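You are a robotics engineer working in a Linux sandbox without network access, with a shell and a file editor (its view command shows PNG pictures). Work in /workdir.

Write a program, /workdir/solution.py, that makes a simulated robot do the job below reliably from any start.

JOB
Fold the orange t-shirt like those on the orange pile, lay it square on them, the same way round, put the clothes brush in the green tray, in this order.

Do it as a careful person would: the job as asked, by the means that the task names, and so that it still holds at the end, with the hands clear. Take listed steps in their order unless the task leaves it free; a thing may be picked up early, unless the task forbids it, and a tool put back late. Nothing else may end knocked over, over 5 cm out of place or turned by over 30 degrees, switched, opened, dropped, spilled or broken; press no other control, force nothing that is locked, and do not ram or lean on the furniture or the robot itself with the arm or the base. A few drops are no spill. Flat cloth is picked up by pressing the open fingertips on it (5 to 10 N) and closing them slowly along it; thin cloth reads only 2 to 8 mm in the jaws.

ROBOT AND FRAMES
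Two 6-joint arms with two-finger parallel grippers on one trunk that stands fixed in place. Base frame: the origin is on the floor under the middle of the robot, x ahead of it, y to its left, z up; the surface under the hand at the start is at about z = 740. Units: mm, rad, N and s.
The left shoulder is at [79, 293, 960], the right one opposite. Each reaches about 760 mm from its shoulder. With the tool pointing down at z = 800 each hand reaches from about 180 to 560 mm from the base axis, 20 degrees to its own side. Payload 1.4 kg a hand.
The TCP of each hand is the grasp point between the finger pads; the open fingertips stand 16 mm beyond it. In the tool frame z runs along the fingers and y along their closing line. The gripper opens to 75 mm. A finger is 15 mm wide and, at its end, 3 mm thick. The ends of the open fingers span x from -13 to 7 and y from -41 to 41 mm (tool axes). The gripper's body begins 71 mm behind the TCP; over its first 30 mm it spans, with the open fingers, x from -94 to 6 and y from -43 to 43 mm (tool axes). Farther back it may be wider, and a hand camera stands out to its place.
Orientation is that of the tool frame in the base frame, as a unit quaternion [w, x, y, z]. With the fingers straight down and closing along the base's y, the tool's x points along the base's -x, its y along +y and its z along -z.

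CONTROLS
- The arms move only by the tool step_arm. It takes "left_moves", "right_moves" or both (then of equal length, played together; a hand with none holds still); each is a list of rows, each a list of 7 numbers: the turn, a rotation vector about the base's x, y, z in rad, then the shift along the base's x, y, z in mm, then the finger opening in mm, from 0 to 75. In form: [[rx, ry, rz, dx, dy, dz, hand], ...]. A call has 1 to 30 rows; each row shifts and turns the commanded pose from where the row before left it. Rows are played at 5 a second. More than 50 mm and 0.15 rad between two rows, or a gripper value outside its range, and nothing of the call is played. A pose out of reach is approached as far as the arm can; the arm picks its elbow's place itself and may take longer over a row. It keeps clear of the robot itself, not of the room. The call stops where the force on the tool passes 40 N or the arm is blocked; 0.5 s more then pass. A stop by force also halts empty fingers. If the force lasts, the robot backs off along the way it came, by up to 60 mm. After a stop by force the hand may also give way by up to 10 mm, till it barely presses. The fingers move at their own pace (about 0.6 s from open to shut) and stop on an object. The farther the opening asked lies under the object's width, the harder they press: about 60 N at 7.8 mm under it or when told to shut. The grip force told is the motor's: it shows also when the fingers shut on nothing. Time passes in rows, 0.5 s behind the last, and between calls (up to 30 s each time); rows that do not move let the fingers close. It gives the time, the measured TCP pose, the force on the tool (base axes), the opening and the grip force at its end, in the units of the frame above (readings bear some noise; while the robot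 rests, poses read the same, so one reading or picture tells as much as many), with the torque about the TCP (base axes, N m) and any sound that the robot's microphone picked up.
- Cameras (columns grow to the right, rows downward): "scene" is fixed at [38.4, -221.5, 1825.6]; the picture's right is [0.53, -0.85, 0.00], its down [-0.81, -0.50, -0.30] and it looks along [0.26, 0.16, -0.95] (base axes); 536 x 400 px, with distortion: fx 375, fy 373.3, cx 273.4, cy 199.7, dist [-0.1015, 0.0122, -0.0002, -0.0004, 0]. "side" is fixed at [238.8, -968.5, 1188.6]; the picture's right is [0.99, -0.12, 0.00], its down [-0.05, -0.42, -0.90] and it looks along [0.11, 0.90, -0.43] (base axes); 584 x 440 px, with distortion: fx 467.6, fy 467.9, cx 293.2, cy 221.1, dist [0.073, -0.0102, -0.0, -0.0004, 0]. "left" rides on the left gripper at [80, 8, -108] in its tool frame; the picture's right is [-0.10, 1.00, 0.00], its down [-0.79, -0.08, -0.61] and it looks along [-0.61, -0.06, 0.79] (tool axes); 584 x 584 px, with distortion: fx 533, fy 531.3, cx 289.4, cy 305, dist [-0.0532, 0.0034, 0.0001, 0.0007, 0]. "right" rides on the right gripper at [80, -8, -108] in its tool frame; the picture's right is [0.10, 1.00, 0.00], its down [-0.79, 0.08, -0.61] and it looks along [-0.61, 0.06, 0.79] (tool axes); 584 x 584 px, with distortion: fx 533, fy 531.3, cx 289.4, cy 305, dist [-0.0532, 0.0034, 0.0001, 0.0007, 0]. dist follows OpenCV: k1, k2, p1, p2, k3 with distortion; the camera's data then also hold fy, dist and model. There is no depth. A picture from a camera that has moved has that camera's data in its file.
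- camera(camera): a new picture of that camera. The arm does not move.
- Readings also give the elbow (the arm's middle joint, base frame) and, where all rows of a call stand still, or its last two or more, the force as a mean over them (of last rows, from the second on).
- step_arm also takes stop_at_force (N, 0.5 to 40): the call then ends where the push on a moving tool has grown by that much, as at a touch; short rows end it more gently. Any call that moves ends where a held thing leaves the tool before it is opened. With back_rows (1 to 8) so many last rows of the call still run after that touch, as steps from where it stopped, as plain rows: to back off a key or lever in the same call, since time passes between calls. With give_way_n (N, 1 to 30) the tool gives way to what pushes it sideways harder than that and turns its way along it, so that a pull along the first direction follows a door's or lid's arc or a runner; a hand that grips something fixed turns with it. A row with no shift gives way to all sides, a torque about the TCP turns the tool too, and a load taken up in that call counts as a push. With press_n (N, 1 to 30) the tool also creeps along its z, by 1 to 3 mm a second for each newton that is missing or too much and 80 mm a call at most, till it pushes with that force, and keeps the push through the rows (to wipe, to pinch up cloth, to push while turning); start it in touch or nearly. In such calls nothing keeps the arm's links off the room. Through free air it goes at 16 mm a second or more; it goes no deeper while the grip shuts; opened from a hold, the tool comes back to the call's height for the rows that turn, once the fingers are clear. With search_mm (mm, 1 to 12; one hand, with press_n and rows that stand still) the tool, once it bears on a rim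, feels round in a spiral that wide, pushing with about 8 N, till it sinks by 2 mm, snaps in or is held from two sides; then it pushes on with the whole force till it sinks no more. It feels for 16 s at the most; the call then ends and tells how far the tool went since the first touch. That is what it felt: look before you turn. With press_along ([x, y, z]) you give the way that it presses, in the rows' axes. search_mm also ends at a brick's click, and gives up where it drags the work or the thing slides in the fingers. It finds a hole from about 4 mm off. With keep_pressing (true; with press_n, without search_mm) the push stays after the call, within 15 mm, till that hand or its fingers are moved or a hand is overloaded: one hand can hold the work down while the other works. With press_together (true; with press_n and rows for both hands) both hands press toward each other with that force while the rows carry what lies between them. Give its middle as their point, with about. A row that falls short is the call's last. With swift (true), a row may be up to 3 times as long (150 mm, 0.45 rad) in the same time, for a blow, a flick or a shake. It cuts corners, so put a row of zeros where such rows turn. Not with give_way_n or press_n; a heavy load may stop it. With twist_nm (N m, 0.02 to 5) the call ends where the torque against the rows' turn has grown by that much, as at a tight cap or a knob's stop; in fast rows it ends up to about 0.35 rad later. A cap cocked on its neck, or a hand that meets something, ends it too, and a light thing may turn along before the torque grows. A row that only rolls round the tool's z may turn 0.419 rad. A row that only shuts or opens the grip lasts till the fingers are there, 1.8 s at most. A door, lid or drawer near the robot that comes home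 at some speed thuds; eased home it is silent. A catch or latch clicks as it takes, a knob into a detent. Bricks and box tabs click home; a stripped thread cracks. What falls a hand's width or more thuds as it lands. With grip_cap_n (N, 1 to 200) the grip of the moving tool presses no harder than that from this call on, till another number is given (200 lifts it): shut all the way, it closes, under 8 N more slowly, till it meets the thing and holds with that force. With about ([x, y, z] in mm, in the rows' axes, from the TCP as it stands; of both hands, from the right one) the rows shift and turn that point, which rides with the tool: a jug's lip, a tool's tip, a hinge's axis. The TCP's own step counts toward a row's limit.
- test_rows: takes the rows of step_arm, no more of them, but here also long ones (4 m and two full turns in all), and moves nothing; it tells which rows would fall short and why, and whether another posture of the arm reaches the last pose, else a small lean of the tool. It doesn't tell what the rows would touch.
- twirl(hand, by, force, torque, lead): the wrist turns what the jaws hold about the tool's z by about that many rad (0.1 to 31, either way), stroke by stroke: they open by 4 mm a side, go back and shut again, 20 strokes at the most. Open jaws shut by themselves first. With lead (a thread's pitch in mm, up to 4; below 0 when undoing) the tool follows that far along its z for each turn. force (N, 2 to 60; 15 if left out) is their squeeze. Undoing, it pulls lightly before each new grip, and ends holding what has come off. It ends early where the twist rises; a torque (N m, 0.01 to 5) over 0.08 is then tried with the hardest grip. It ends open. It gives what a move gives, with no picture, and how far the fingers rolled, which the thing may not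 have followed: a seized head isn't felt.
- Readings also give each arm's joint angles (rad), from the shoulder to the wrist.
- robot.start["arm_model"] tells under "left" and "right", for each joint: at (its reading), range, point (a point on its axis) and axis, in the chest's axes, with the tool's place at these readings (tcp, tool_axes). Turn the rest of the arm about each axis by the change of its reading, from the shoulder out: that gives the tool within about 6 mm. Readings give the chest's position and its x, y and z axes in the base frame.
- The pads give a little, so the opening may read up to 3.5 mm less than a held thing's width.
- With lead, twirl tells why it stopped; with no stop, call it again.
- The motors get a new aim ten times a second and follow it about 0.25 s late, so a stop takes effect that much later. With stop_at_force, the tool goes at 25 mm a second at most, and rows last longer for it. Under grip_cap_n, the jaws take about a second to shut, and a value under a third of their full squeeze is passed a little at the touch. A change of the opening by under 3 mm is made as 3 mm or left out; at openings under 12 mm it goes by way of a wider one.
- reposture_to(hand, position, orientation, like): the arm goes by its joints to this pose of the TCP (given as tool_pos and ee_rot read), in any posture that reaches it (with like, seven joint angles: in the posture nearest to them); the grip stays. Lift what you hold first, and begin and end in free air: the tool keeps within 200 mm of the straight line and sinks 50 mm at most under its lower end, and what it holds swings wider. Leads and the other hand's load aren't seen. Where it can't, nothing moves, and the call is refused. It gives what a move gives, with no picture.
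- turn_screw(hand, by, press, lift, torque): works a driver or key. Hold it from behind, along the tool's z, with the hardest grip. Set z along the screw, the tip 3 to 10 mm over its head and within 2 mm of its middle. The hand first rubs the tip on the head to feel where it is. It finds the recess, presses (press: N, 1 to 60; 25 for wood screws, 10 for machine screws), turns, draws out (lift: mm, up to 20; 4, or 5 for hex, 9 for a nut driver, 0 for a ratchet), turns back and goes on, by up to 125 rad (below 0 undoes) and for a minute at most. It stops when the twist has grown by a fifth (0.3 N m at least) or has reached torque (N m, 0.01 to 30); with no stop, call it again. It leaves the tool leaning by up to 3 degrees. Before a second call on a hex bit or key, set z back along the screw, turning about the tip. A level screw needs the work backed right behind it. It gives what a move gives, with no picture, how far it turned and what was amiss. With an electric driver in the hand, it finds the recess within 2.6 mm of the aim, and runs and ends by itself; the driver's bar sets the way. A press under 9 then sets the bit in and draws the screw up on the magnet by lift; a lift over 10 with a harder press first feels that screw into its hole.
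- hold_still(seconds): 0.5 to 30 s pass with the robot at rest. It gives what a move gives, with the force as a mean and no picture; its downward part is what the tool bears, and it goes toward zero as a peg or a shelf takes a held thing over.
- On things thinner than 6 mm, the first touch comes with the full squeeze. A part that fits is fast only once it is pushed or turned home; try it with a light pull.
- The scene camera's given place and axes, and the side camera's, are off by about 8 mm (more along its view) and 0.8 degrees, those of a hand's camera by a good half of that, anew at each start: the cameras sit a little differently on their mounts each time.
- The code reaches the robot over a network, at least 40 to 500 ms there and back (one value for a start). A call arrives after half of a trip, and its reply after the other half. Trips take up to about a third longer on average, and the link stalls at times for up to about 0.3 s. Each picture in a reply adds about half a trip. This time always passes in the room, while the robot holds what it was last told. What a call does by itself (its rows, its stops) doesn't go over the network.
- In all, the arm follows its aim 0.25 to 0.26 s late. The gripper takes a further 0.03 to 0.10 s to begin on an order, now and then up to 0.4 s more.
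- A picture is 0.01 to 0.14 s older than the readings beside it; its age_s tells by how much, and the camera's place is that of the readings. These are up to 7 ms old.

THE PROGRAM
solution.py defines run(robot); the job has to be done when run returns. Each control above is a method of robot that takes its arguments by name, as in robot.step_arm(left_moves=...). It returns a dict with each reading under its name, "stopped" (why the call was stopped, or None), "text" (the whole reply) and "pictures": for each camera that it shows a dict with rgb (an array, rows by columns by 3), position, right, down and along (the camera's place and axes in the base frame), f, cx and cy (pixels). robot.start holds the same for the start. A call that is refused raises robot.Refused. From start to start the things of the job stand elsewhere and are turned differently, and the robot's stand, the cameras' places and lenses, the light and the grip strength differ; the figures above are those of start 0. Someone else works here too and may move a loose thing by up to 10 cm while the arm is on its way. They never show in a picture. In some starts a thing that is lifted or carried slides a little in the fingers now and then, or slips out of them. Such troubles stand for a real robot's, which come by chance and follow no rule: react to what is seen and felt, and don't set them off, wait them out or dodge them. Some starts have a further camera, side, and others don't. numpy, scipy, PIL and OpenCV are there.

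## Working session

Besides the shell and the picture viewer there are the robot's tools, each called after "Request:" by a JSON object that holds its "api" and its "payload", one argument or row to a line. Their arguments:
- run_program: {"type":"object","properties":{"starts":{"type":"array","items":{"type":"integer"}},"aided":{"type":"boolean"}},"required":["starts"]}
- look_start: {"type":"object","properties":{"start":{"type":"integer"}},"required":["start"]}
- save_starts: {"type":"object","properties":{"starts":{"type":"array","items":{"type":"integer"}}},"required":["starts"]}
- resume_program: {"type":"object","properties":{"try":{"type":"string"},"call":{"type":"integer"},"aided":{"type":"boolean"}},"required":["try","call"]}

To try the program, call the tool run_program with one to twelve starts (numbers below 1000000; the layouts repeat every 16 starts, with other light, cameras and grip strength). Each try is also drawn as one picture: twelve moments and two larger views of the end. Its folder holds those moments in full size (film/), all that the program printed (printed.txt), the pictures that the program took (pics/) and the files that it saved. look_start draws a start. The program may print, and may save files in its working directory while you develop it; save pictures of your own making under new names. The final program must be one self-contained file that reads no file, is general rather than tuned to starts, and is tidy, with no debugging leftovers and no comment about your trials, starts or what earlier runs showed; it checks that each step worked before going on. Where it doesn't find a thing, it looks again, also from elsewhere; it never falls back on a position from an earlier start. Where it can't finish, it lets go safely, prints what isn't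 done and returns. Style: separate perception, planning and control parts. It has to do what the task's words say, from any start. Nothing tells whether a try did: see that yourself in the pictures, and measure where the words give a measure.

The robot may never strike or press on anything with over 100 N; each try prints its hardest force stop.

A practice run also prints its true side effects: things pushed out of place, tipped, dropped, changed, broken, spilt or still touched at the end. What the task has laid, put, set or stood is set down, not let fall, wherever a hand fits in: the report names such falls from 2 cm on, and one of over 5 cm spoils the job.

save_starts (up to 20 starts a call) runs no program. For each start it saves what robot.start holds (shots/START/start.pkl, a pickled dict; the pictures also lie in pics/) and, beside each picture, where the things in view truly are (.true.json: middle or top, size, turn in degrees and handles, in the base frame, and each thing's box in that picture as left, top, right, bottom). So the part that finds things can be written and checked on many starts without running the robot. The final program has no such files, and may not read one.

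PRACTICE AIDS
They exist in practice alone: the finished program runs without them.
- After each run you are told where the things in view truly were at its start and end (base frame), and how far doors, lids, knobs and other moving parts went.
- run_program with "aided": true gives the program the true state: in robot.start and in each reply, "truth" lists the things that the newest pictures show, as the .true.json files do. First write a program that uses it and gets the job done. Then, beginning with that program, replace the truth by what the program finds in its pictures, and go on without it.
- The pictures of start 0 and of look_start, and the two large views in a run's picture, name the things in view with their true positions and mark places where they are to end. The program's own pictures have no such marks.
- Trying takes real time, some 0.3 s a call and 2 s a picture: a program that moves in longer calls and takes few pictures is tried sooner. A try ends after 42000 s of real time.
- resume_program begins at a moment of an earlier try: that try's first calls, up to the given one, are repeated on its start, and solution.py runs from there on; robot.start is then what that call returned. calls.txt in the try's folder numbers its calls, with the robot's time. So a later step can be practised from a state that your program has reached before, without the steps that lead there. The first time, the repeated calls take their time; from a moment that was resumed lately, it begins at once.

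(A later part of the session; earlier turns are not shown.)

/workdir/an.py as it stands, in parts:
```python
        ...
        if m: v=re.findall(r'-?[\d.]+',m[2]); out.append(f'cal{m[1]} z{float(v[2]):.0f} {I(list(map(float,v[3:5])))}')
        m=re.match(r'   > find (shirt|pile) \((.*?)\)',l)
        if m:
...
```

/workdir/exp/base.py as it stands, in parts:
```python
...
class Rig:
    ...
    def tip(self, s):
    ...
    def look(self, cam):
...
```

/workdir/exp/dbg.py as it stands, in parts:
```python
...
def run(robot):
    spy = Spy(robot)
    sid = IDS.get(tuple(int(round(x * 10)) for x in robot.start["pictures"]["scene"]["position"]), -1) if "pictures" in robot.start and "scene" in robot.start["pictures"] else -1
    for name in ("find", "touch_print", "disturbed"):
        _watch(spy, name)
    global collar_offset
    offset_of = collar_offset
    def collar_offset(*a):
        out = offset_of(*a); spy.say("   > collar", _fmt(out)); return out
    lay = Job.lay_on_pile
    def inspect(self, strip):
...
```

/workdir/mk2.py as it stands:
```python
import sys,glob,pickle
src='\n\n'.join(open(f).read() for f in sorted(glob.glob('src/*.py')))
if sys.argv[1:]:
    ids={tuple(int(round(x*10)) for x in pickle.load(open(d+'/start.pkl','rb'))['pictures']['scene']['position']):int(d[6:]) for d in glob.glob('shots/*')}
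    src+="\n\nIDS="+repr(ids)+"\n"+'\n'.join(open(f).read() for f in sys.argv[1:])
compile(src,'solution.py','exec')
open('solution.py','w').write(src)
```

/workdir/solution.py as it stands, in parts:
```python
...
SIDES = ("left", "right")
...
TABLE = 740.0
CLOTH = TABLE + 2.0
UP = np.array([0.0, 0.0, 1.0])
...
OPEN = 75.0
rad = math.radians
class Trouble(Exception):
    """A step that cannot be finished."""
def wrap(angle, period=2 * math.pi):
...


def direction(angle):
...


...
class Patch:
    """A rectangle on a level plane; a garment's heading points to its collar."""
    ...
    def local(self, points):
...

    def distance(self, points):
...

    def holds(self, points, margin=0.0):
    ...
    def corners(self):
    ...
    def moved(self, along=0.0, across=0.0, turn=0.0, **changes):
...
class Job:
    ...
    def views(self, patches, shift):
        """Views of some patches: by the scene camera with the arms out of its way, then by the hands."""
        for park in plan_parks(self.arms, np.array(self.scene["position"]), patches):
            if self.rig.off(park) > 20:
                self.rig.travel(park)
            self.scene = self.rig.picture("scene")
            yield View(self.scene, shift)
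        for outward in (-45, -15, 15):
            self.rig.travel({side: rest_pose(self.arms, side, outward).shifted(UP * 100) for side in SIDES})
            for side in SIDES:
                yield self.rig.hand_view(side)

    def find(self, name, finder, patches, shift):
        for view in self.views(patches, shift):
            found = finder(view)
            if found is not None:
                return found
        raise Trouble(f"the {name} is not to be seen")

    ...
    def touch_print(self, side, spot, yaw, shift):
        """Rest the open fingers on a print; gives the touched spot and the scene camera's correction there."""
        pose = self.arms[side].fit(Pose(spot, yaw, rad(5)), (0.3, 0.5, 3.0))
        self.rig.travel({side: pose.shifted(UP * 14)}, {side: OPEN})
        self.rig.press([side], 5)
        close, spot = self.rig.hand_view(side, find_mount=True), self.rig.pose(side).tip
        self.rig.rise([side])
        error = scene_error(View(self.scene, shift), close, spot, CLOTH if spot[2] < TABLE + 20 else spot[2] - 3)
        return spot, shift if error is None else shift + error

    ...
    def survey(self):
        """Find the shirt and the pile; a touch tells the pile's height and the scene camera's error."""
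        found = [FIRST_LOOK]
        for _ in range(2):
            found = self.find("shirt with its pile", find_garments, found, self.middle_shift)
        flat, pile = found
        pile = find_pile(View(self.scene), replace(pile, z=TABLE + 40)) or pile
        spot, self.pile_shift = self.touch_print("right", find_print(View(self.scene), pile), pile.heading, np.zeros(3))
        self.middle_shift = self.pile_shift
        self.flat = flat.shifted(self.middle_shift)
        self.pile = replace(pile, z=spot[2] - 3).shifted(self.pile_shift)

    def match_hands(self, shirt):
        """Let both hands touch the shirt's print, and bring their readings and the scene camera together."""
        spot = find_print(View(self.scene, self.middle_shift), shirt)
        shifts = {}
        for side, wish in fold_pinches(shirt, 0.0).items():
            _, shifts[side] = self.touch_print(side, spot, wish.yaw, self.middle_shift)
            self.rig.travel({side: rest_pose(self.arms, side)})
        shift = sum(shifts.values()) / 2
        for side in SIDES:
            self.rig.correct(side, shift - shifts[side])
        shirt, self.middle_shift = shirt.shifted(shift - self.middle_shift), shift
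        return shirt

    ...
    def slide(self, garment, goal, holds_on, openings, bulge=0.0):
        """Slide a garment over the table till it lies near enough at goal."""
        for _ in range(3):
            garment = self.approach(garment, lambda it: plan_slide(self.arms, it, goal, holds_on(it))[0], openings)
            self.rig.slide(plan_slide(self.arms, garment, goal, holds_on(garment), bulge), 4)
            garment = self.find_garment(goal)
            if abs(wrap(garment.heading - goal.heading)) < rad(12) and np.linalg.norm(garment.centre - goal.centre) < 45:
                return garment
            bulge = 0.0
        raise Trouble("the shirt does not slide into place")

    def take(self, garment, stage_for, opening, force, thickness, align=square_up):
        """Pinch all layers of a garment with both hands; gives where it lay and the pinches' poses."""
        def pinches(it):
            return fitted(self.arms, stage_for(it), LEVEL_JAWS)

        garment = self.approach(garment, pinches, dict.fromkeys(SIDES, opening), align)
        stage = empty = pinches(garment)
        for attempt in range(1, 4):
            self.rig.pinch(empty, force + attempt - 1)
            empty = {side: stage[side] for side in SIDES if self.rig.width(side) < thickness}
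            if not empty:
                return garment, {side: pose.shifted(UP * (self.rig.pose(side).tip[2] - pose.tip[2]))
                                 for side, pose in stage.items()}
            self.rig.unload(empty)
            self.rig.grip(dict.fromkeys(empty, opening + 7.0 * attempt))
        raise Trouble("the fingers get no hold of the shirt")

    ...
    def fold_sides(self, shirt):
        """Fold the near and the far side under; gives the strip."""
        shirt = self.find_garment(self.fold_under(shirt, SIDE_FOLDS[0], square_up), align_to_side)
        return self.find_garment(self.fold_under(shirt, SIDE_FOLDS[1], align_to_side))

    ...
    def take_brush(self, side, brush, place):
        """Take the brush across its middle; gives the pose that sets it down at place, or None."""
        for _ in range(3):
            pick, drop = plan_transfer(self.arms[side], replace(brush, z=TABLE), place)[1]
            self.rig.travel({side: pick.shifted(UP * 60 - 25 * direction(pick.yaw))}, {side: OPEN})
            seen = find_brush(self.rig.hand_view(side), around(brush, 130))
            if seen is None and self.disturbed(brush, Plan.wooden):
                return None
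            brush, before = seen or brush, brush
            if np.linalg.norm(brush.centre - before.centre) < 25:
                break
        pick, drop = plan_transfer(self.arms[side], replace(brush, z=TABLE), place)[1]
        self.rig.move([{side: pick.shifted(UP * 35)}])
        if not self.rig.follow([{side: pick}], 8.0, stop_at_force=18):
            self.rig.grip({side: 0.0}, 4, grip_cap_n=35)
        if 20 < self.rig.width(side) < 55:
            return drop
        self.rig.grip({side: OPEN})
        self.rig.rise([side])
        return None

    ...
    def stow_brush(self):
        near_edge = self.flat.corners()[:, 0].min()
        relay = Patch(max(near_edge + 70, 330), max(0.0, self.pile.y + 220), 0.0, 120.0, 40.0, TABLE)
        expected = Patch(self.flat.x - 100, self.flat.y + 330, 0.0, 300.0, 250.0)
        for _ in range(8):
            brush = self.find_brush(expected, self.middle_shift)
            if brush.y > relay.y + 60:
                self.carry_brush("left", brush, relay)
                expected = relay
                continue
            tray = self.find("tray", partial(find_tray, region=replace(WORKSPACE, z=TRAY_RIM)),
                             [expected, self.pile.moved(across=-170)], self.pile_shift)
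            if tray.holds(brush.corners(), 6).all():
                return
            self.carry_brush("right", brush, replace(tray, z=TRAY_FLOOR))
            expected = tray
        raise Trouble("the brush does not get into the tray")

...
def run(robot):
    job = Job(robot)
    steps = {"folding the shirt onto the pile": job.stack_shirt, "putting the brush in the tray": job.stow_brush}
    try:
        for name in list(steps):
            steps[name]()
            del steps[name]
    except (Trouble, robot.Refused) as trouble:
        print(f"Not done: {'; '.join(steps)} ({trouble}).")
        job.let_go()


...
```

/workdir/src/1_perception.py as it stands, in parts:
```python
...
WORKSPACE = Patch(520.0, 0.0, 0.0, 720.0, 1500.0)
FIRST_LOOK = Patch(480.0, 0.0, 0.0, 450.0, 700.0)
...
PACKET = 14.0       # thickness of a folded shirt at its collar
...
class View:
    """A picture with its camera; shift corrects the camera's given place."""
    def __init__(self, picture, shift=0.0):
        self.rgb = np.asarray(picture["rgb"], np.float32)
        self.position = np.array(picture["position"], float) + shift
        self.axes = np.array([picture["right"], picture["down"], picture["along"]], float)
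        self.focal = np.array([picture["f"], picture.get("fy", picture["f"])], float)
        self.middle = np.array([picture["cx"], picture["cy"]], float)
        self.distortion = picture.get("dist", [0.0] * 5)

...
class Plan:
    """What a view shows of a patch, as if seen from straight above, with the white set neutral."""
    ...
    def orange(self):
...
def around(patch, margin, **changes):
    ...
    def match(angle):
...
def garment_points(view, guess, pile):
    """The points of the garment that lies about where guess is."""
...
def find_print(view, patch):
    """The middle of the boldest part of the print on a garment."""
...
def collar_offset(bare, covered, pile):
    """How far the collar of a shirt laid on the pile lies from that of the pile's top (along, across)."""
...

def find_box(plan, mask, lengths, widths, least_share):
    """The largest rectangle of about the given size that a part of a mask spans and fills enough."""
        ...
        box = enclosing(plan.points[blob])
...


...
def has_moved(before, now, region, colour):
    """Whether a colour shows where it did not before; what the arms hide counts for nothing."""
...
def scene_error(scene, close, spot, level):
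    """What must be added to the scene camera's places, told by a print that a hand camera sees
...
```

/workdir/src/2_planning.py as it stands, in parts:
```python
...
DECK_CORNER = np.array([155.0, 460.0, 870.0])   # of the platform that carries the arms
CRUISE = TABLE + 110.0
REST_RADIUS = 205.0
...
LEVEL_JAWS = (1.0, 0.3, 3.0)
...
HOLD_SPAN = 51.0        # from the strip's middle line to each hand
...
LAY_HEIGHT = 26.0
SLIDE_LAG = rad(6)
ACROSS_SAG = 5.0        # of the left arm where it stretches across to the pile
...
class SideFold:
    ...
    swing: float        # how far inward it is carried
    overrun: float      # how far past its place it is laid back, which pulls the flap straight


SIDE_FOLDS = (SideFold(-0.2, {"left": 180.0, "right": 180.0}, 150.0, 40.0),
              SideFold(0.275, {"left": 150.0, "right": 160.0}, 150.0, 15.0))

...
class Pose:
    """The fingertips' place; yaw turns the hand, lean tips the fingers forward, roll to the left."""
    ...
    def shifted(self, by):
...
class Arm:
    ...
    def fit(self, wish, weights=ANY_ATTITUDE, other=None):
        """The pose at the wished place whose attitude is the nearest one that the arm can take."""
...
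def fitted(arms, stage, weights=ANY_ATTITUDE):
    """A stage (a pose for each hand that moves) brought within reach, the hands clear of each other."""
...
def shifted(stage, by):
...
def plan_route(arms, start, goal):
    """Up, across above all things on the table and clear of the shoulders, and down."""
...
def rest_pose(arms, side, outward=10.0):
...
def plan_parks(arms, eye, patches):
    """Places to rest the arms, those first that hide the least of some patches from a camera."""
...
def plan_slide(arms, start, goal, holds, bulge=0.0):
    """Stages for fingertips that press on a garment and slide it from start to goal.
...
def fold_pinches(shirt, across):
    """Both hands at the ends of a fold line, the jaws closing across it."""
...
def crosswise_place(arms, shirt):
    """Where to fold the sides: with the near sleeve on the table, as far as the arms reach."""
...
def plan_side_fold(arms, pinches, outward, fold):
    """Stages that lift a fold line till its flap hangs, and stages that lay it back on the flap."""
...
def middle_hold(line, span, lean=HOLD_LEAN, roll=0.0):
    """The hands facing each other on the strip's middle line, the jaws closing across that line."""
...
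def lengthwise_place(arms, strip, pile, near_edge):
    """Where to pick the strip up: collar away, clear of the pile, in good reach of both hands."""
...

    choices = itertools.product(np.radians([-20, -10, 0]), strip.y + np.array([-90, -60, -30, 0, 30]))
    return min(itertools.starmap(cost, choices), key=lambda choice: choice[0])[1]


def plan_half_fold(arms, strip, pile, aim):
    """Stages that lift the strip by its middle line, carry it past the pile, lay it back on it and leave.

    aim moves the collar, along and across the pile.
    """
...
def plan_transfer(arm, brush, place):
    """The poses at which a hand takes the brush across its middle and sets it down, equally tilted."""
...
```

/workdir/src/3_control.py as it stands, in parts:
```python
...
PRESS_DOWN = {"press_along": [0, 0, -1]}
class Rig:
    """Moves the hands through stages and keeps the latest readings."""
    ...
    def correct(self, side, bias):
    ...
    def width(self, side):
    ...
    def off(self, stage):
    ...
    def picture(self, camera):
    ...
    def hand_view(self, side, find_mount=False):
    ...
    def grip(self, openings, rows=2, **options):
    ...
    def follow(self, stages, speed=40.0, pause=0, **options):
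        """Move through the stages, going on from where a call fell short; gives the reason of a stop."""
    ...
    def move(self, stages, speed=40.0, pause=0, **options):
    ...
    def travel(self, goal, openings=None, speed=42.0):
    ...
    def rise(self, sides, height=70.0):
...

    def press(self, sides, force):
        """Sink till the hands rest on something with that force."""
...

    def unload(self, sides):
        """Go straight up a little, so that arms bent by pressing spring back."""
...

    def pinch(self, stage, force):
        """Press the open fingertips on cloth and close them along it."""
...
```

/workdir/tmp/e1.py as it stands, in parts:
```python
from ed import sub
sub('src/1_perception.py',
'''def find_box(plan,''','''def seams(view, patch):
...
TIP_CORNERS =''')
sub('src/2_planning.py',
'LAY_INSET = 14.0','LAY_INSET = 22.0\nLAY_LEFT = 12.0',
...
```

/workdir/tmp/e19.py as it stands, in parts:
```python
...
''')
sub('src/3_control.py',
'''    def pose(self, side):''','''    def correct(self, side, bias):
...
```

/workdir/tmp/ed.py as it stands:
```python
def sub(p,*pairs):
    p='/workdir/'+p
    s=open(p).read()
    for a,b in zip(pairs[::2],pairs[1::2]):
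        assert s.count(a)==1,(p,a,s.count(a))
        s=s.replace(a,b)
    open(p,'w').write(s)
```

```bash
cd /workdir && cat > src/4_job.py <<'EOF'
# ---------------------------------------------------------------------------- the job

TWO_LAYERS = 2.6        # least width of a pinch that holds front and back of the shirt
FOUR_LAYERS = 5.7
COLLAR_PLACE = np.array([-4.0, -1.0])       # of a shirt that lies square, from the collar below it
COLLAR_PLAY = np.array([10.0, 7.0])
BRUSH_HEIGHT = 28.0
TRAY_FLOOR = TABLE + 4.0
TRAY_RIM = TABLE + 14.0


class Job:
    def __init__(self, robot):
        self.rig = Rig(robot)
        self.arms = self.rig.arms
        self.scene = robot.start["pictures"]["scene"]
        self.middle_shift = np.zeros(3)     # corrections of the scene camera's place,
        self.pile_shift = np.zeros(3)       # as found at the shirt and at the pile
        self.flat = self.pile = None

    # ---- looking

    def views(self, patches, shift):
        """Views of some patches: by the scene camera with the arms out of its way, then by the hands."""
        for park in plan_parks(self.arms, np.array(self.scene["position"]), patches):
            if self.rig.off(park) > 20:
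                self.rig.travel(park)
            self.scene = self.rig.picture("scene")
            yield View(self.scene, shift)
        for outward in (-45, -15, 15):
            self.rig.travel({side: rest_pose(self.arms, side, outward).shifted(UP * 100) for side in SIDES})
            for side in SIDES:
                yield self.rig.hand_view(side)

    def find(self, name, finder, patches, shift):
        for view in self.views(patches, shift):
            found = finder(view)
            if found is not None:
                return found
        raise Trouble(f"the {name} is not to be seen")

    def disturbed(self, colour, *patches):
        """Whether something of a colour near some patches has left its place since the last look."""
        before, now = View(self.scene), View(self.rig.picture("scene"))
        return any(has_moved(before, now, around(patch, 130), colour) for patch in patches)

    def touch_print(self, side, spot, yaw, shift):
        """Rest the open fingers on a print; gives the touched spot and the scene camera's correction there."""
        pose = self.arms[side].fit(Pose(spot, yaw, rad(5)), (0.3, 0.5, 3.0))
        self.rig.travel({side: pose.shifted(UP * 14)}, {side: OPEN})
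        self.rig.press([side], 5)
        close, spot = self.rig.hand_view(side, find_mount=True), self.rig.pose(side).tip
        self.rig.rise([side])
        error = scene_error(View(self.scene, shift), close, spot, CLOTH if spot[2] < TABLE + 20 else spot[2] - 3)
        return spot, shift if error is None else shift + error

    def find_garment(self, guess, align=square_up):
        def finder(view):
            points = garment_points(view, guess, self.pile)
            return None if points is None else align(points, guess)

        return self.find("shirt", finder, [around(guess, 40), self.pile], self.middle_shift)

    def find_pile(self, garment):
        return self.find("pile", partial(find_pile, guess=self.pile), [around(garment, 40), self.pile], self.pile_shift)

    def survey(self):
        """Find the shirt and the pile; a touch tells the pile's height and the scene camera's error."""
        found = [FIRST_LOOK]
        for _ in range(2):
            found = self.find("shirt with its pile", find_garments, found, self.middle_shift)
        flat, pile = found
        pile = find_pile(View(self.scene), replace(pile, z=TABLE + 40)) or pile
        spot, self.pile_shift = self.touch_print("right", find_print(View(self.scene), pile), pile.heading, np.zeros(3))
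        self.middle_shift = self.pile_shift
        self.flat = flat.shifted(self.middle_shift)
        self.pile = replace(pile, z=spot[2] - 3).shifted(self.pile_shift)

    def match_hands(self, shirt):
        """Let both hands touch the shirt's print, and bring their readings and the scene camera together."""
        spot = find_print(View(self.scene, self.middle_shift), shirt)
        shifts = {}
        for side, wish in fold_pinches(shirt, 0.0).items():
            _, shifts[side] = self.touch_print(side, spot, wish.yaw, self.middle_shift)
            self.rig.travel({side: rest_pose(self.arms, side)})
        shift = sum(shifts.values()) / 2
        for side in SIDES:
            self.rig.correct(side, shift - shifts[side])
        shirt, self.middle_shift = shirt.shifted(shift - self.middle_shift), shift
        return shirt

    # ---- the shirt

    def approach(self, garment, stage_for, openings, align=square_up):
        """Bring the hands over a garment, anew if it or the pile is moved meanwhile; gives where it lies."""
        for attempt in range(3):
            if attempt:
                self.pile = self.find_pile(garment)
                garment = self.find_garment(garment, align)
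            self.rig.travel(shifted(stage_for(garment), UP * 30), openings)
            if not self.disturbed(Plan.orange, garment, self.pile):
                break
        return garment

    def slide(self, garment, goal, holds_on, openings, bulge=0.0):
        """Slide a garment over the table till it lies near enough at goal."""
        for _ in range(3):
            garment = self.approach(garment, lambda it: plan_slide(self.arms, it, goal, holds_on(it))[0], openings)
            self.rig.slide(plan_slide(self.arms, garment, goal, holds_on(garment), bulge), 4)
            garment = self.find_garment(goal)
            turn, shift = wrap(garment.heading - goal.heading), garment.centre - goal.centre
            if abs(turn) < rad(12) and np.linalg.norm(shift) < 45:
                return garment
            bulge = 0.0
        raise Trouble("the shirt does not slide into place")

    def take(self, garment, stage_for, opening, force, thickness, align=square_up):
        """Pinch all layers of a garment with both hands; gives where it lay and the pinches' poses."""
        def pinches(it):
            return fitted(self.arms, stage_for(it), LEVEL_JAWS)

        garment = self.approach(garment, pinches, dict.fromkeys(SIDES, opening), align)
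        stage, empty = pinches(garment), SIDES
        for attempt, share in enumerate((1.0, 0.85, 0.7, 0.7)):
            self.rig.pinch({side: stage[side] for side in empty}, force + attempt)
            empty = [side for side in SIDES if self.rig.width(side) < share * thickness]
            if not empty:
                return garment, {side: pose.shifted(UP * (self.rig.pose(side).tip[2] - pose.tip[2]))
                                 for side, pose in stage.items()}
            self.rig.smooth_out(empty, min(OPEN, opening + 7.0 * (attempt + 1)))
            for side in empty:
                stage[side] = stage[side].shifted(-0.04 * garment.local(stage[side].tip)[0] * garment.along)
        raise Trouble("the fingers get no hold of the shirt")

    def haul(self, stages, speed, pause=0):
        """Move the cloth that both hands hold, and make sure that they still hold it."""
        self.rig.follow(stages, speed, pause)
        if min(map(self.rig.width, SIDES)) < 0.7:
            raise Trouble("the shirt has slipped out of the fingers")

    def fold_under(self, shirt, fold, align):
        """Fold one side of the shirt under; gives where the flat shirt would lie, and what is left of it."""
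        line, sign = partial(fold_pinches, across=fold.line * self.flat.width), np.sign(fold.line)
        shirt, pinches = self.take(shirt, line, 50, 10, TWO_LAYERS, align)
        lift, lay = plan_side_fold(self.arms, pinches, sign * shirt.across, fold)
        self.rig.unload(SIDES)
        self.haul(lift, 30.0, 2)
        self.haul(lay, 16.0)
        self.rig.grip(dict.fromkeys(SIDES, 30.0))
        self.rig.rise(SIDES)
        shirt = shirt.moved(across=sign * fold.overrun)
        folded = self.find_garment(shirt)
        if folded.width > fold.most_left * self.flat.width or folded.length < 0.8 * self.flat.length:
            raise Trouble("a side of the shirt is not folded under")
        return shirt, folded

    def fold_sides(self, shirt):
        """Fold the near and the far side under; gives the strip."""
        shirt, _ = self.fold_under(shirt, SIDE_FOLDS[0], square_up)
        return self.fold_under(self.find_garment(shirt, align_to_side), SIDE_FOLDS[1], align_to_side)[1]

    def lay_on_pile(self, strip):
        """Lift the strip by its middle line and lay it on the pile, anew till the collars lie on each other."""
        self.pile = self.find_pile(strip)
        strip, _ = self.take(strip, lambda it: middle_hold(replace(it, z=CLOTH + 5), HOLD_SPAN), OPEN, 15, FOUR_LAYERS)
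        bare, aim = View(self.scene, self.pile_shift), np.zeros(2)
        lift, carry, lay, leave = plan_half_fold(self.arms, strip, self.pile, aim)
        self.rig.unload(SIDES)
        self.haul(lift, 25.0)
        self.haul(carry, 22.0, 3)
        self.haul(lay, 14.0)
        for _ in range(3):
            offset = collar_offset(bare, View(self.rig.picture("scene"), self.pile_shift), self.pile)
            if offset is None or (abs(offset - COLLAR_PLACE) < COLLAR_PLAY).all():
                break
            back = [shifted(stage, UP * 25) for stage in reversed(lay)]
            aim = np.clip(aim + COLLAR_PLACE - offset, -MOST_AIM, MOST_AIM)
            _, carry, lay, leave = plan_half_fold(self.arms, strip, self.pile, aim)
            self.haul(back + carry[-1:], 25.0, 3)
            self.haul(lay, 14.0)
        self.rig.grip(dict.fromkeys(SIDES, 30.0))
        self.rig.move(leave, 20.0)
        if self.find("pile", partial(overhang, pile=self.pile), [self.pile], self.pile_shift) > 70:
            raise Trouble("the shirt does not lie square on the pile")

    def stack_shirt(self):
        self.survey()
        goal = crosswise_place(self.arms, self.flat)
        shirt = self.slide(self.flat, goal, shirt_holds, dict.fromkeys(SIDES, 0.0), 10.0)
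        strip = self.fold_sides(self.match_hands(shirt))
        goal = lengthwise_place(self.arms, strip, self.pile, self.flat.corners()[:, 0].min())
        self.lay_on_pile(self.slide(strip, goal, strip_holds, {"left": OPEN, "right": 0.0}))

    # ---- the brush

    def find_brush(self, expected):
        """The brush's back; it lies higher if the brush has fallen on the pile."""
        def finder(view):
            brush = find_brush(view, replace(WORKSPACE, z=TABLE + BRUSH_HEIGHT))
            if brush is not None and self.pile.holds(brush.centre):
                return find_brush(view, around(brush, 130, z=self.pile.z + PACKET + BRUSH_HEIGHT))
            return brush

        return self.find("brush", finder, [expected], self.middle_shift)

    def find_tray(self, *patches):
        tray = self.find("tray", partial(find_tray, region=replace(WORKSPACE, z=TRAY_RIM)), patches, self.pile_shift)
        return replace(tray, z=TRAY_FLOOR)

    def take_brush(self, side, brush, place):
        """Take the brush across its middle; gives the pose that sets it down at place, or None."""
        def transfer():
            return plan_transfer(self.arms[side], replace(brush, z=brush.z - BRUSH_HEIGHT), place)

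        for _ in range(3):
            pick, _ = transfer()
            self.rig.travel({side: pick.shifted(UP * 60 - 25 * direction(pick.yaw))}, {side: OPEN})
            seen = find_brush(self.rig.hand_view(side), around(brush, 130))
            if seen is None and self.disturbed(Plan.wooden, brush):
                return None
            brush, before = seen or brush, brush
            if np.linalg.norm(brush.centre - before.centre) < 25:
                break
        pick, drop = transfer()
        self.rig.move([{side: pick.shifted(UP * 35)}])
        if not self.rig.follow([{side: pick}], 8.0, stop_at_force=18):
            self.rig.grip({side: 0.0}, 4, grip_cap_n=35)
        if 20 < self.rig.width(side) < 55:
            return drop
        self.rig.grip({side: OPEN})
        self.rig.rise([side])
        return None

    def carry_brush(self, side, brush, place, in_tray):
        """Take the brush, carry it to place and set it down, unless it slips out on the way."""
        drop = self.take_brush(side, brush, place)
        if drop is None:
            return
        held = self.rig.width(side)
        for attempt in range(3):
            if attempt:
                place, before = self.find_tray(around(place, 100)), place
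                drop = self.arms[side].fit(moved_with(drop, before, place), LEVEL_JAWS)
            self.rig.follow(plan_route(self.arms, self.rig.stage([side]), {side: drop.shifted(UP * 40)}), 30.0)
            if not (in_tray and self.rig.width(side) > held / 2 and self.disturbed(Plan.greenish, place)):
                break
        if self.rig.width(side) > held / 2:
            self.rig.follow([{side: drop.shifted(UP * 5)}], 8.0, stop_at_force=18)
            self.rig.press([side], 3)
            self.rig.grip({side: held + 14})
        self.rig.rise([side])

    def stow_brush(self):
        """The left hand brings the brush into the right hand's reach, and that puts it in the tray."""
        near_edge = self.flat.corners()[:, 0].min()
        relay = Patch(max(near_edge + 70, 330), max(0.0, self.pile.y + 220), 0.0, 120.0, 40.0, TABLE)
        expected = Patch(self.flat.x - 100, self.flat.y + 330, 0.0, 300.0, 250.0)
        for _ in range(10):
            brush = self.find_brush(expected)
            if brush.y > relay.y + 60:
                self.carry_brush("left", brush, relay, in_tray=False)
                expected = relay
                continue
            tray = self.find_tray(expected, self.pile.moved(across=-170))
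            if tray.holds(brush.corners(), 6).all():
                return
            self.carry_brush("right", brush, tray, in_tray=True)
            expected = tray
        raise Trouble("the brush does not get into the tray")

    def let_go(self):
        """Set down what the hands hold, open them and draw them back."""
        holding = [side for side in SIDES if self.rig.opening[side] == 0 and self.rig.width(side) > 0.7]
        with contextlib.suppress(Trouble, self.rig.robot.Refused):
            if holding:
                self.rig.lower(holding)
        with contextlib.suppress(Trouble, self.rig.robot.Refused):
            self.rig.grip(dict.fromkeys(SIDES, OPEN))
            self.rig.travel({side: rest_pose(self.arms, side) for side in SIDES})


def run(robot):
    job = Job(robot)
    steps = {"folding the shirt onto the pile": job.stack_shirt, "putting the brush in the tray": job.stow_brush}
    try:
        for name in list(steps):
            steps[name]()
            del steps[name]
    except (Trouble, robot.Refused) as trouble:
        print(f"Not done: {'; '.join(steps)} ({trouble}).")
        job.let_go()
EOF
cat > tmp/e2.py <<'EOF'
from ed import sub
sub('src/1_perception.py',
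'''def find_box(plan,''','''def overhang(view, pile):
    """How far the cloth on the pile reaches out beyond it."""
    plan = Plan(view, around(pile, 160), 2.5)
    blobs = plan.blobs(ndimage.binary_opening(plan.orange(), iterations=2), 20000)
    return pile.distance(plan.points[blobs[0]]).max() if blobs else None


def find_box(plan,''')
sub('src/2_planning.py',
'CRUISE = TABLE + 110.0','CRUISE = TABLE + 125.0',
'SLIDE_LAG =','MOST_AIM = np.array([20.0, 50.0])\nSLIDE_LAG =',
'''which pulls the flap straight
''','''which pulls the flap straight
    most_left: float    # the share of the shirt's width that may show afterwards
''',
'150.0, 40.0),','150.0, 40.0, 0.92),','150.0, 15.0))','150.0, 15.0, 0.78))',
'''    return min(itertools.starmap(cost, choices), key=lambda choice: choice[0])
''','''    return min(itertools.starmap(cost, choices), key=lambda choice: choice[0])[1]


def moved_with(pose, before, after):
    """A pose at the middle of a patch, after that has been moved."""
    return replace(pose.shifted(after.centre - before.centre), yaw=pose.yaw + wrap(after.heading - before.heading, math.pi))
''')
sub('src/3_control.py',
'''    def press(self, sides, force):''','''    def lower(self, sides):
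        """Go down till the hands meet something or nearly reach the table."""
        goal = {side: pose.shifted(UP * (TABLE + 12 - pose.tip[2])) for side, pose in self.stage(sides).items()}
        self.follow([fitted(self.arms, goal)], 8.0, stop_at_force=18)

    def press(self, sides, force):''',
'''    def pinch(self, stage, force):''','''    def smooth_out(self, sides, opening):
        """Undo a pinch: open the fingers along the cloth and leave it."""
        self.grip(dict.fromkeys(sides, opening), 6, press_n=6, **PRESS_DOWN)
        self.unload(sides)

    def pinch(self, stage, force):''')
sub('an.py',"""        m=re.match(r'   > find (shirt|pile)""","""        if re.match(r'   > find pile [\\d]',l): out.append(f'overhang {float(l.split()[-1]):.0f}')
        m=re.match(r'   > find (shirt|pile)""")
EOF
cd tmp && python3 e2.py && cd .. && python3 mk2.py exp/dbg.py && python3 -m pyflakes solution.py 2>&1 | head; python3 tmp/t_plan.py 4 | tail -1
```

```text
python3.13: No module named pyflakes
   half [8, 7, 8, 8] beyond 100 [-90  59   0] [90 59  0] [-75  77  65] [ 81  49 -25] [-86  46  27] [82 34  6] cpu 1.6
```

```bash
cd /workdir/tmp && python3 - <<'EOF'
from ed import sub
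sub('src/4_job.py',
'''        """Move the cloth that both hands hold, and make sure that they still hold it."""
        self.rig.follow(stages, speed, pause)
        if min(map(self.rig.width, SIDES)) < 0.7:
            raise Trouble("the shirt has slipped out of the fingers")
''','''        """Move the cloth that both hands hold, going on once after a stop if they still hold it."""
        for _ in range(2):
            stopped = self.rig.follow(stages, speed, pause)
            if min(map(self.rig.width, SIDES)) < 0.7:
                raise Trouble("the shirt has slipped out of the fingers")
            if not stopped:
                return
            stages = stages[np.argmin([self.rig.off(stage) for stage in stages]):]
''')
EOF
cd .. && grep -h "lay_on_pile\|fold_under" runs/019_*/log.txt | grep -v "pinch\|camera\|travel\|rise\|grip" | grep -o "w=[0-9.]*" | sort | uniq -c | sort -k2 -V | head -12; python3 mk2.py exp/dbg.py
```

```text
      1 w=0.0
      1 w=1.9
      1 w=2.0
      1 w=2.2
      9 w=2.7
      3 w=2.8
     12 w=2.9
      6 w=3.0
     14 w=3.1
     11 w=3.2
     10 w=3.4
      5 w=3.5
```

Request:
{"api": "run_program", "payload": {
  "starts": [33,34,35,36,37,38,39,41,42,44,46,47],
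  "aided": true
}}

```text
start 33: the program ran to its end; ended at 565 s after 266 calls; force stops 0; side effects: none; picture: runs/022_start33/film.png
truly, at the start (base frame, mm): orange shop t-shirt middle [512.0, 85.0, 742.0], its own corners (two of the hem, then the upper outer ends) [[722.0, -59.0, 742.0], [712.0, 242.0, 743.0], [403.0, 311.0, 743.0], [419.0, -149.0, 743.0]], the middle of its top edge [332.0, 79.0, 742.0], 100% lying open; clothes brush middle [454.0, 418.0, 755.0], turned 132.0 degrees; green tray top [455.0, -445.0, 744.0], turned -90.0 degrees; folded orange t-shirt middle [416.0, -271.0, 770.0], turned -83.0 degrees; folded orange t-shirt middle [424.0, -273.0, 750.0], turned -86.0 degrees; green tray middle [455.0, -445.0, 750.0], turned -90.0 degrees
truly, at the end (base frame, mm): orange shop t-shirt middle [411.0, -276.0, 794.0], its own corners (two of the hem, then the upper outer ends) [[509.0, -228.0, 790.0], [504.0, -342.0, 791.0], [452.0, -241.0, 788.0], [459.0, -308.0, 794.0]], the middle of its top edge [502.0, -263.0, 786.0], 27% lying open; clothes brush middle [450.0, -440.0, 763.0], turned 90.0 degrees; green tray top [455.0, -445.0, 744.0], turned -90.0 degrees; folded orange t-shirt middle [416.0, -271.0, 770.0], turned -83.0 degrees; folded orange t-shirt middle [424.0, -273.0, 750.0], turned -86.0 degrees; green tray middle [455.0, -445.0, 750.0], turned -90.0 degrees
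Not done: putting the brush in the tray (the brush does not get into the tray).

start 34: the program ran to its end; ended at 280 s after 120 calls; force stops 0; side effects: none; picture: runs/022_start34/film.png
truly, at the start (base frame, mm): orange shop t-shirt middle [462.0, 85.0, 742.0], its own corners (two of the hem, then the upper outer ends) [[672.0, -59.0, 742.0], [662.0, 242.0, 743.0], [353.0, 311.0, 743.0], [369.0, -149.0, 743.0]], the middle of its top edge [282.0, 79.0, 742.0], 100% lying open; clothes brush middle [437.0, 406.0, 755.0], turned -51.0 degrees; green tray top [405.0, -445.0, 744.0], turned -90.0 degrees; folded orange t-shirt middle [399.0, -264.0, 770.0], turned -84.0 degrees; folded orange t-shirt middle [406.0, -268.0, 750.0], turned -87.0 degrees; green tray middle [405.0, -445.0, 750.0], turned -90.0 degrees
truly, at the end (base frame, mm): orange shop t-shirt middle [394.0, -265.0, 794.0], its own corners (two of the hem, then the upper outer ends) [[491.0, -205.0, 785.0], [498.0, -299.0, 788.0], [416.0, -231.0, 801.0], [429.0, -311.0, 802.0]], the middle of its top edge [484.0, -265.0, 788.0], 26% lying open; clothes brush middle [397.0, -429.0, 759.0], turned -91.0 degrees; green tray top [405.0, -441.0, 744.0], turned -90.0 degrees; green tray middle [405.0, -441.0, 750.0], turned -90.0 degrees; folded orange t-shirt middle [397.0, -265.0, 770.0], turned -84.0 degrees; folded orange t-shirt middle [405.0, -268.0, 750.0], turned -86.0 degrees

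start 35: the program ran to its end; ended at 217 s after 80 calls; force stops 0; side effects: none; picture: runs/022_start35/film.png
truly, at the start (base frame, mm): orange shop t-shirt middle [562.0, 185.0, 742.0], its own corners (two of the hem, then the upper outer ends) [[772.0, 41.0, 742.0], [762.0, 342.0, 743.0], [453.0, 411.0, 743.0], [469.0, -49.0, 743.0]], the middle of its top edge [382.0, 179.0, 742.0], 100% lying open; clothes brush middle [480.0, 567.0, 755.0], turned -38.0 degrees; green tray top [505.0, -345.0, 744.0], turned -90.0 degrees; folded orange t-shirt middle [496.0, -166.0, 770.0], turned -86.0 degrees; folded orange t-shirt middle [503.0, -171.0, 750.0], turned -88.0 degrees
truly, at the end (base frame, mm): orange shop t-shirt middle [537.0, 122.0, 763.0], its own corners (two of the hem, then the upper outer ends) [[450.0, 244.0, 742.0], [455.0, 106.0, 741.0], [566.0, 154.0, 748.0], [555.0, 79.0, 741.0]], the middle of its top edge [576.0, 71.0, 742.0], 24% lying open; clothes brush middle [480.0, 567.0, 755.0], turned -38.0 degrees; green tray top [505.0, -345.0, 744.0], turned -90.0 degrees; green tray middle [505.0, -345.0, 750.0], turned -90.0 degrees; folded orange t-shirt middle [496.0, -166.0, 770.0], turned -86.0 degrees; folded orange t-shirt middle [503.0, -171.0, 750.0], turned -88.0 degrees
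Not done: folding the shirt onto the pile; putting the brush in the tray (the shirt has slipped out of the fingers).

start 36: the program ran to its end; ended at 308 s after 127 calls; force stops 0; side effects: none; picture: runs/022_start36/film.png
truly, at the start (base frame, mm): orange shop t-shirt middle [562.0, -15.0, 742.0], its own corners (two of the hem, then the upper outer ends) [[772.0, -159.0, 742.0], [762.0, 142.0, 743.0], [453.0, 211.0, 743.0], [469.0, -249.0, 743.0]], the middle of its top edge [382.0, -21.0, 742.0], 100% lying open; clothes brush middle [419.0, 388.0, 755.0], turned -3.0 degrees; green tray top [505.0, -545.0, 744.0], turned -90.0 degrees; folded orange t-shirt middle [478.0, -362.0, 770.0], turned -85.0 degrees; folded orange t-shirt middle [485.0, -367.0, 750.0], turned -88.0 degrees
truly, at the end (base frame, mm): orange shop t-shirt middle [485.0, -359.0, 794.0], its own corners (two of the hem, then the upper outer ends) [[586.0, -268.0, 769.0], [568.0, -388.0, 789.0], [535.0, -343.0, 790.0], [569.0, -355.0, 786.0]], the middle of its top edge [576.0, -376.0, 786.0], 27% lying open; clothes brush middle [501.0, -538.0, 759.0], turned -92.0 degrees; green tray top [505.0, -545.0, 744.0], turned -90.0 degrees; folded orange t-shirt middle [476.0, -364.0, 770.0], turned -85.0 degrees; folded orange t-shirt middle [483.0, -368.0, 750.0], turned -88.0 degrees; green tray middle [505.0, -545.0, 750.0], turned -90.0 degrees

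start 37: the program ran to its end; ended at 302 s after 122 calls; force stops 0; side effects: none; picture: runs/022_start37/film.png
truly, at the start (base frame, mm): orange shop t-shirt middle [462.0, 35.0, 742.0], its own corners (two of the hem, then the upper outer ends) [[672.0, -109.0, 742.0], [662.0, 192.0, 743.0], [353.0, 261.0, 743.0], [369.0, -199.0, 743.0]], the middle of its top edge [282.0, 29.0, 742.0], 100% lying open; clothes brush middle [415.0, 429.0, 755.0], turned -62.0 degrees; green tray top [405.0, -495.0, 744.0], turned -90.0 degrees; folded orange t-shirt middle [384.0, -318.0, 770.0], turned -87.0 degrees; folded orange t-shirt middle [391.0, -324.0, 750.0], turned -90.0 degrees; green tray middle [405.0, -495.0, 750.0], turned -90.0 degrees
truly, at the end (base frame, mm): orange shop t-shirt middle [370.0, -316.0, 793.0], its own corners (two of the hem, then the upper outer ends) [[444.0, -227.0, 787.0], [464.0, -333.0, 787.0], [413.0, -275.0, 789.0], [436.0, -305.0, 789.0]], the middle of its top edge [468.0, -322.0, 787.0], 29% lying open; clothes brush middle [406.0, -492.0, 759.0], turned -91.0 degrees; green tray top [405.0, -495.0, 744.0], turned -90.0 degrees; green tray middle [405.0, -495.0, 750.0], turned -90.0 degrees; folded orange t-shirt middle [384.0, -318.0, 770.0], turned -87.0 degrees; folded orange t-shirt middle [391.0, -324.0, 750.0], turned -90.0 degrees

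start 38: the program ran to its end; ended at 286 s after 118 calls; force stops 0; side effects: none; picture: runs/022_start38/film.png
truly, at the start (base frame, mm): orange shop t-shirt middle [562.0, 85.0, 742.0], its own corners (two of the hem, then the upper outer ends) [[772.0, -59.0, 742.0], [762.0, 242.0, 743.0], [453.0, 311.0, 743.0], [469.0, -149.0, 743.0]], the middle of its top edge [382.0, 79.0, 742.0], 100% lying open; clothes brush middle [483.0, 399.0, 755.0], turned 127.0 degrees; green tray top [505.0, -445.0, 744.0], turned -90.0 degrees; folded orange t-shirt middle [495.0, -268.0, 770.0], turned -98.0 degrees; folded orange t-shirt middle [498.0, -275.0, 750.0], turned -100.0 degrees; green tray middle [505.0, -445.0, 750.0], turned -90.0 degrees
truly, at the end (base frame, mm): orange shop t-shirt middle [481.0, -274.0, 796.0], its own corners (two of the hem, then the upper outer ends) [[574.0, -235.0, 788.0], [553.0, -321.0, 784.0], [549.0, -264.0, 788.0], [519.0, -323.0, 805.0]], the middle of its top edge [577.0, -271.0, 784.0], 27% lying open; clothes brush middle [505.0, -457.0, 759.0], turned 96.0 degrees; green tray top [505.0, -448.0, 744.0], turned -90.0 degrees; folded orange t-shirt middle [495.0, -268.0, 770.0], turned -98.0 degrees; folded orange t-shirt middle [498.0, -275.0, 750.0], turned -100.0 degrees; green tray middle [505.0, -448.0, 750.0], turned -90.0 degrees

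start 39: the program ran to its end; ended at 296 s after 89 calls; force stops 0; side effects: none; picture: runs/022_start39/film.png
truly, at the start (base frame, mm): orange shop t-shirt middle [462.0, 185.0, 742.0], its own corners (two of the hem, then the upper outer ends) [[672.0, 41.0, 742.0], [662.0, 342.0, 743.0], [353.0, 411.0, 743.0], [369.0, -49.0, 743.0]], the middle of its top edge [282.0, 179.0, 742.0], 100% lying open; clothes brush middle [413.0, 521.0, 755.0], turned 136.0 degrees; green tray top [405.0, -345.0, 744.0], turned -90.0 degrees; folded orange t-shirt middle [382.0, -177.0, 770.0], turned -83.0 degrees; folded orange t-shirt middle [389.0, -180.0, 750.0], turned -85.0 degrees; green tray middle [405.0, -345.0, 750.0], turned -90.0 degrees
truly, at the end (base frame, mm): orange shop t-shirt middle [439.0, 162.0, 751.0], its own corners (two of the hem, then the upper outer ends) [[317.0, 307.0, 742.0], [250.0, 216.0, 742.0], [531.0, 161.0, 741.0], [481.0, 79.0, 745.0]], the middle of its top edge [562.0, 66.0, 742.0], 42% lying open; clothes brush middle [413.0, 521.0, 755.0], turned 136.0 degrees; green tray top [405.0, -345.0, 744.0], turned -90.0 degrees; green tray middle [405.0, -345.0, 750.0], turned -90.0 degrees; folded orange t-shirt middle [382.0, -177.0, 770.0], turned -83.0 degrees; folded orange t-shirt middle [389.0, -180.0, 750.0], turned -85.0 degrees; crushed cardboard box middle [234.0, -800.0, 870.0], turned 0.0 degrees
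Not done: folding the shirt onto the pile; putting the brush in the tray (the fingers get no hold of the shirt).

start 41: the program ran to its end; ended at 259 s after 115 calls; force stops 0; side effects: none; picture: runs/022_start41/film.png
truly, at the start (base frame, mm): orange shop t-shirt middle [562.0, 135.0, 742.0], its own corners (two of the hem, then the upper outer ends) [[772.0, -9.0, 742.0], [762.0, 292.0, 743.0], [453.0, 361.0, 743.0], [469.0, -99.0, 743.0]], the middle of its top edge [382.0, 129.0, 742.0], 100% lying open; clothes brush middle [456.0, 459.0, 755.0], turned 80.0 degrees; green tray top [505.0, -395.0, 744.0], turned -90.0 degrees; folded orange t-shirt middle [454.0, -214.0, 770.0], turned -87.0 degrees; folded orange t-shirt middle [461.0, -221.0, 750.0], turned -89.0 degrees
truly, at the end (base frame, mm): orange shop t-shirt middle [447.0, -219.0, 794.0], its own corners (two of the hem, then the upper outer ends) [[529.0, -168.0, 786.0], [536.0, -249.0, 786.0], [492.0, -188.0, 788.0], [499.0, -246.0, 801.0]], the middle of its top edge [543.0, -218.0, 783.0], 27% lying open; clothes brush middle [501.0, -397.0, 759.0], turned 94.0 degrees; green tray top [505.0, -395.0, 744.0], turned -90.0 degrees; folded orange t-shirt middle [454.0, -215.0, 770.0], turned -87.0 degrees; folded orange t-shirt middle [461.0, -221.0, 750.0], turned -89.0 degrees; green tray middle [505.0, -395.0, 750.0], turned -90.0 degrees

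start 42: the program ran to its end; ended at 277 s after 125 calls; force stops 0; side effects: none; picture: runs/022_start42/film.png
truly, at the start (base frame, mm): orange shop t-shirt middle [512.0, 35.0, 742.0], its own corners (two of the hem, then the upper outer ends) [[722.0, -109.0, 742.0], [712.0, 192.0, 743.0], [403.0, 261.0, 743.0], [419.0, -199.0, 743.0]], the middle of its top edge [332.0, 29.0, 742.0], 100% lying open; clothes brush middle [400.0, 377.0, 755.0], turned 156.0 degrees; green tray top [455.0, -495.0, 744.0], turned -90.0 degrees; folded orange t-shirt middle [433.0, -318.0, 770.0], turned -94.0 degrees; folded orange t-shirt middle [438.0, -325.0, 750.0], turned -97.0 degrees; green tray middle [455.0, -495.0, 750.0], turned -90.0 degrees
truly, at the end (base frame, mm): orange shop t-shirt middle [421.0, -314.0, 794.0], its own corners (two of the hem, then the upper outer ends) [[507.0, -283.0, 787.0], [508.0, -357.0, 787.0], [465.0, -281.0, 792.0], [470.0, -351.0, 796.0]], the middle of its top edge [515.0, -327.0, 784.0], 27% lying open; clothes brush middle [452.0, -476.0, 759.0], turned 89.0 degrees; green tray top [455.0, -490.0, 744.0], turned -90.0 degrees; folded orange t-shirt middle [433.0, -318.0, 770.0], turned -94.0 degrees; green tray middle [455.0, -490.0, 750.0], turned -90.0 degrees; folded orange t-shirt middle [438.0, -325.0, 750.0], turned -97.0 degrees

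start 44: the program ran to its end; ended at 306 s after 124 calls; force stops 0; side effects: none; picture: runs/022_start44/film.png
truly, at the start (base frame, mm): orange shop t-shirt middle [512.0, 35.0, 742.0], its own corners (two of the hem, then the upper outer ends) [[722.0, -109.0, 742.0], [712.0, 192.0, 743.0], [403.0, 261.0, 743.0], [419.0, -199.0, 743.0]], the middle of its top edge [332.0, 29.0, 742.0], 100% lying open; clothes brush middle [461.0, 353.0, 755.0], turned -67.0 degrees; green tray top [455.0, -495.0, 744.0], turned -90.0 degrees; folded orange t-shirt middle [438.0, -321.0, 770.0], turned -89.0 degrees; folded orange t-shirt middle [445.0, -327.0, 750.0], turned -91.0 degrees
truly, at the end (base frame, mm): orange shop t-shirt middle [426.0, -324.0, 793.0], its own corners (two of the hem, then the upper outer ends) [[527.0, -245.0, 790.0], [509.0, -350.0, 788.0], [469.0, -277.0, 787.0], [454.0, -380.0, 798.0]], the middle of its top edge [520.0, -330.0, 784.0], 27% lying open; clothes brush middle [457.0, -487.0, 759.0], turned -94.0 degrees; green tray top [455.0, -495.0, 744.0], turned -90.0 degrees; folded orange t-shirt middle [438.0, -321.0, 770.0], turned -89.0 degrees; folded orange t-shirt middle [445.0, -327.0, 750.0], turned -91.0 degrees; green tray middle [455.0, -495.0, 750.0], turned -90.0 degrees

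start 46: the program ran to its end; ended at 283 s after 114 calls; force stops 0; side effects: none; picture: runs/022_start46/film.png
truly, at the start (base frame, mm): orange shop t-shirt middle [412.0, 135.0, 742.0], its own corners (two of the hem, then the upper outer ends) [[622.0, -9.0, 742.0], [612.0, 292.0, 743.0], [303.0, 361.0, 743.0], [319.0, -99.0, 743.0]], the middle of its top edge [232.0, 129.0, 742.0], 100% lying open; clothes brush middle [256.0, 396.0, 755.0], turned -179.0 degrees; green tray top [355.0, -395.0, 744.0], turned -90.0 degrees; folded orange t-shirt middle [338.0, -214.0, 770.0], turned -83.0 degrees; folded orange t-shirt middle [345.0, -216.0, 750.0], turned -85.0 degrees; green tray middle [355.0, -395.0, 750.0], turned -90.0 degrees
truly, at the end (base frame, mm): orange shop t-shirt middle [332.0, -222.0, 795.0], its own corners (two of the hem, then the upper outer ends) [[426.0, -195.0, 788.0], [426.0, -261.0, 789.0], [373.0, -186.0, 792.0], [364.0, -260.0, 800.0]], the middle of its top edge [420.0, -207.0, 789.0], 26% lying open; clothes brush middle [355.0, -402.0, 759.0], turned 90.0 degrees; green tray top [355.0, -395.0, 744.0], turned -90.0 degrees; green tray middle [355.0, -395.0, 750.0], turned -90.0 degrees; crushed cardboard box middle [184.0, -850.0, 870.0], turned 0.0 degrees; folded orange t-shirt middle [338.0, -214.0, 770.0], turned -83.0 degrees; folded orange t-shirt middle [345.0, -216.0, 750.0], turned -85.0 degrees

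start 47: the program ran to its end; ended at 306 s after 123 calls; force stops 0; side effects: none; picture: runs/022_start47/film.png
truly, at the start (base frame, mm): orange shop t-shirt middle [462.0, -15.0, 742.0], its own corners (two of the hem, then the upper outer ends) [[672.0, -159.0, 742.0], [662.0, 142.0, 743.0], [353.0, 211.0, 743.0], [369.0, -249.0, 743.0]], the middle of its top edge [282.0, -21.0, 742.0], 100% lying open; clothes brush middle [451.0, 314.0, 755.0], turned -77.0 degrees; green tray top [405.0, -545.0, 744.0], turned -90.0 degrees; folded orange t-shirt middle [395.0, -363.0, 770.0], turned -89.0 degrees; folded orange t-shirt middle [402.0, -369.0, 750.0], turned -91.0 degrees; green tray middle [405.0, -545.0, 750.0], turned -90.0 degrees
truly, at the end (base frame, mm): orange shop t-shirt middle [392.0, -361.0, 794.0], its own corners (two of the hem, then the upper outer ends) [[490.0, -270.0, 777.0], [490.0, -380.0, 793.0], [432.0, -325.0, 791.0], [430.0, -420.0, 801.0]], the middle of its top edge [487.0, -382.0, 798.0], 28% lying open; clothes brush middle [404.0, -526.0, 759.0], turned -90.0 degrees; green tray top [405.0, -539.0, 744.0], turned -90.0 degrees; folded orange t-shirt middle [394.0, -363.0, 770.0], turned -88.0 degrees; green tray middle [405.0, -539.0, 750.0], turned -90.0 degrees; folded orange t-shirt middle [402.0, -369.0, 750.0], turned -91.0 degrees
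```

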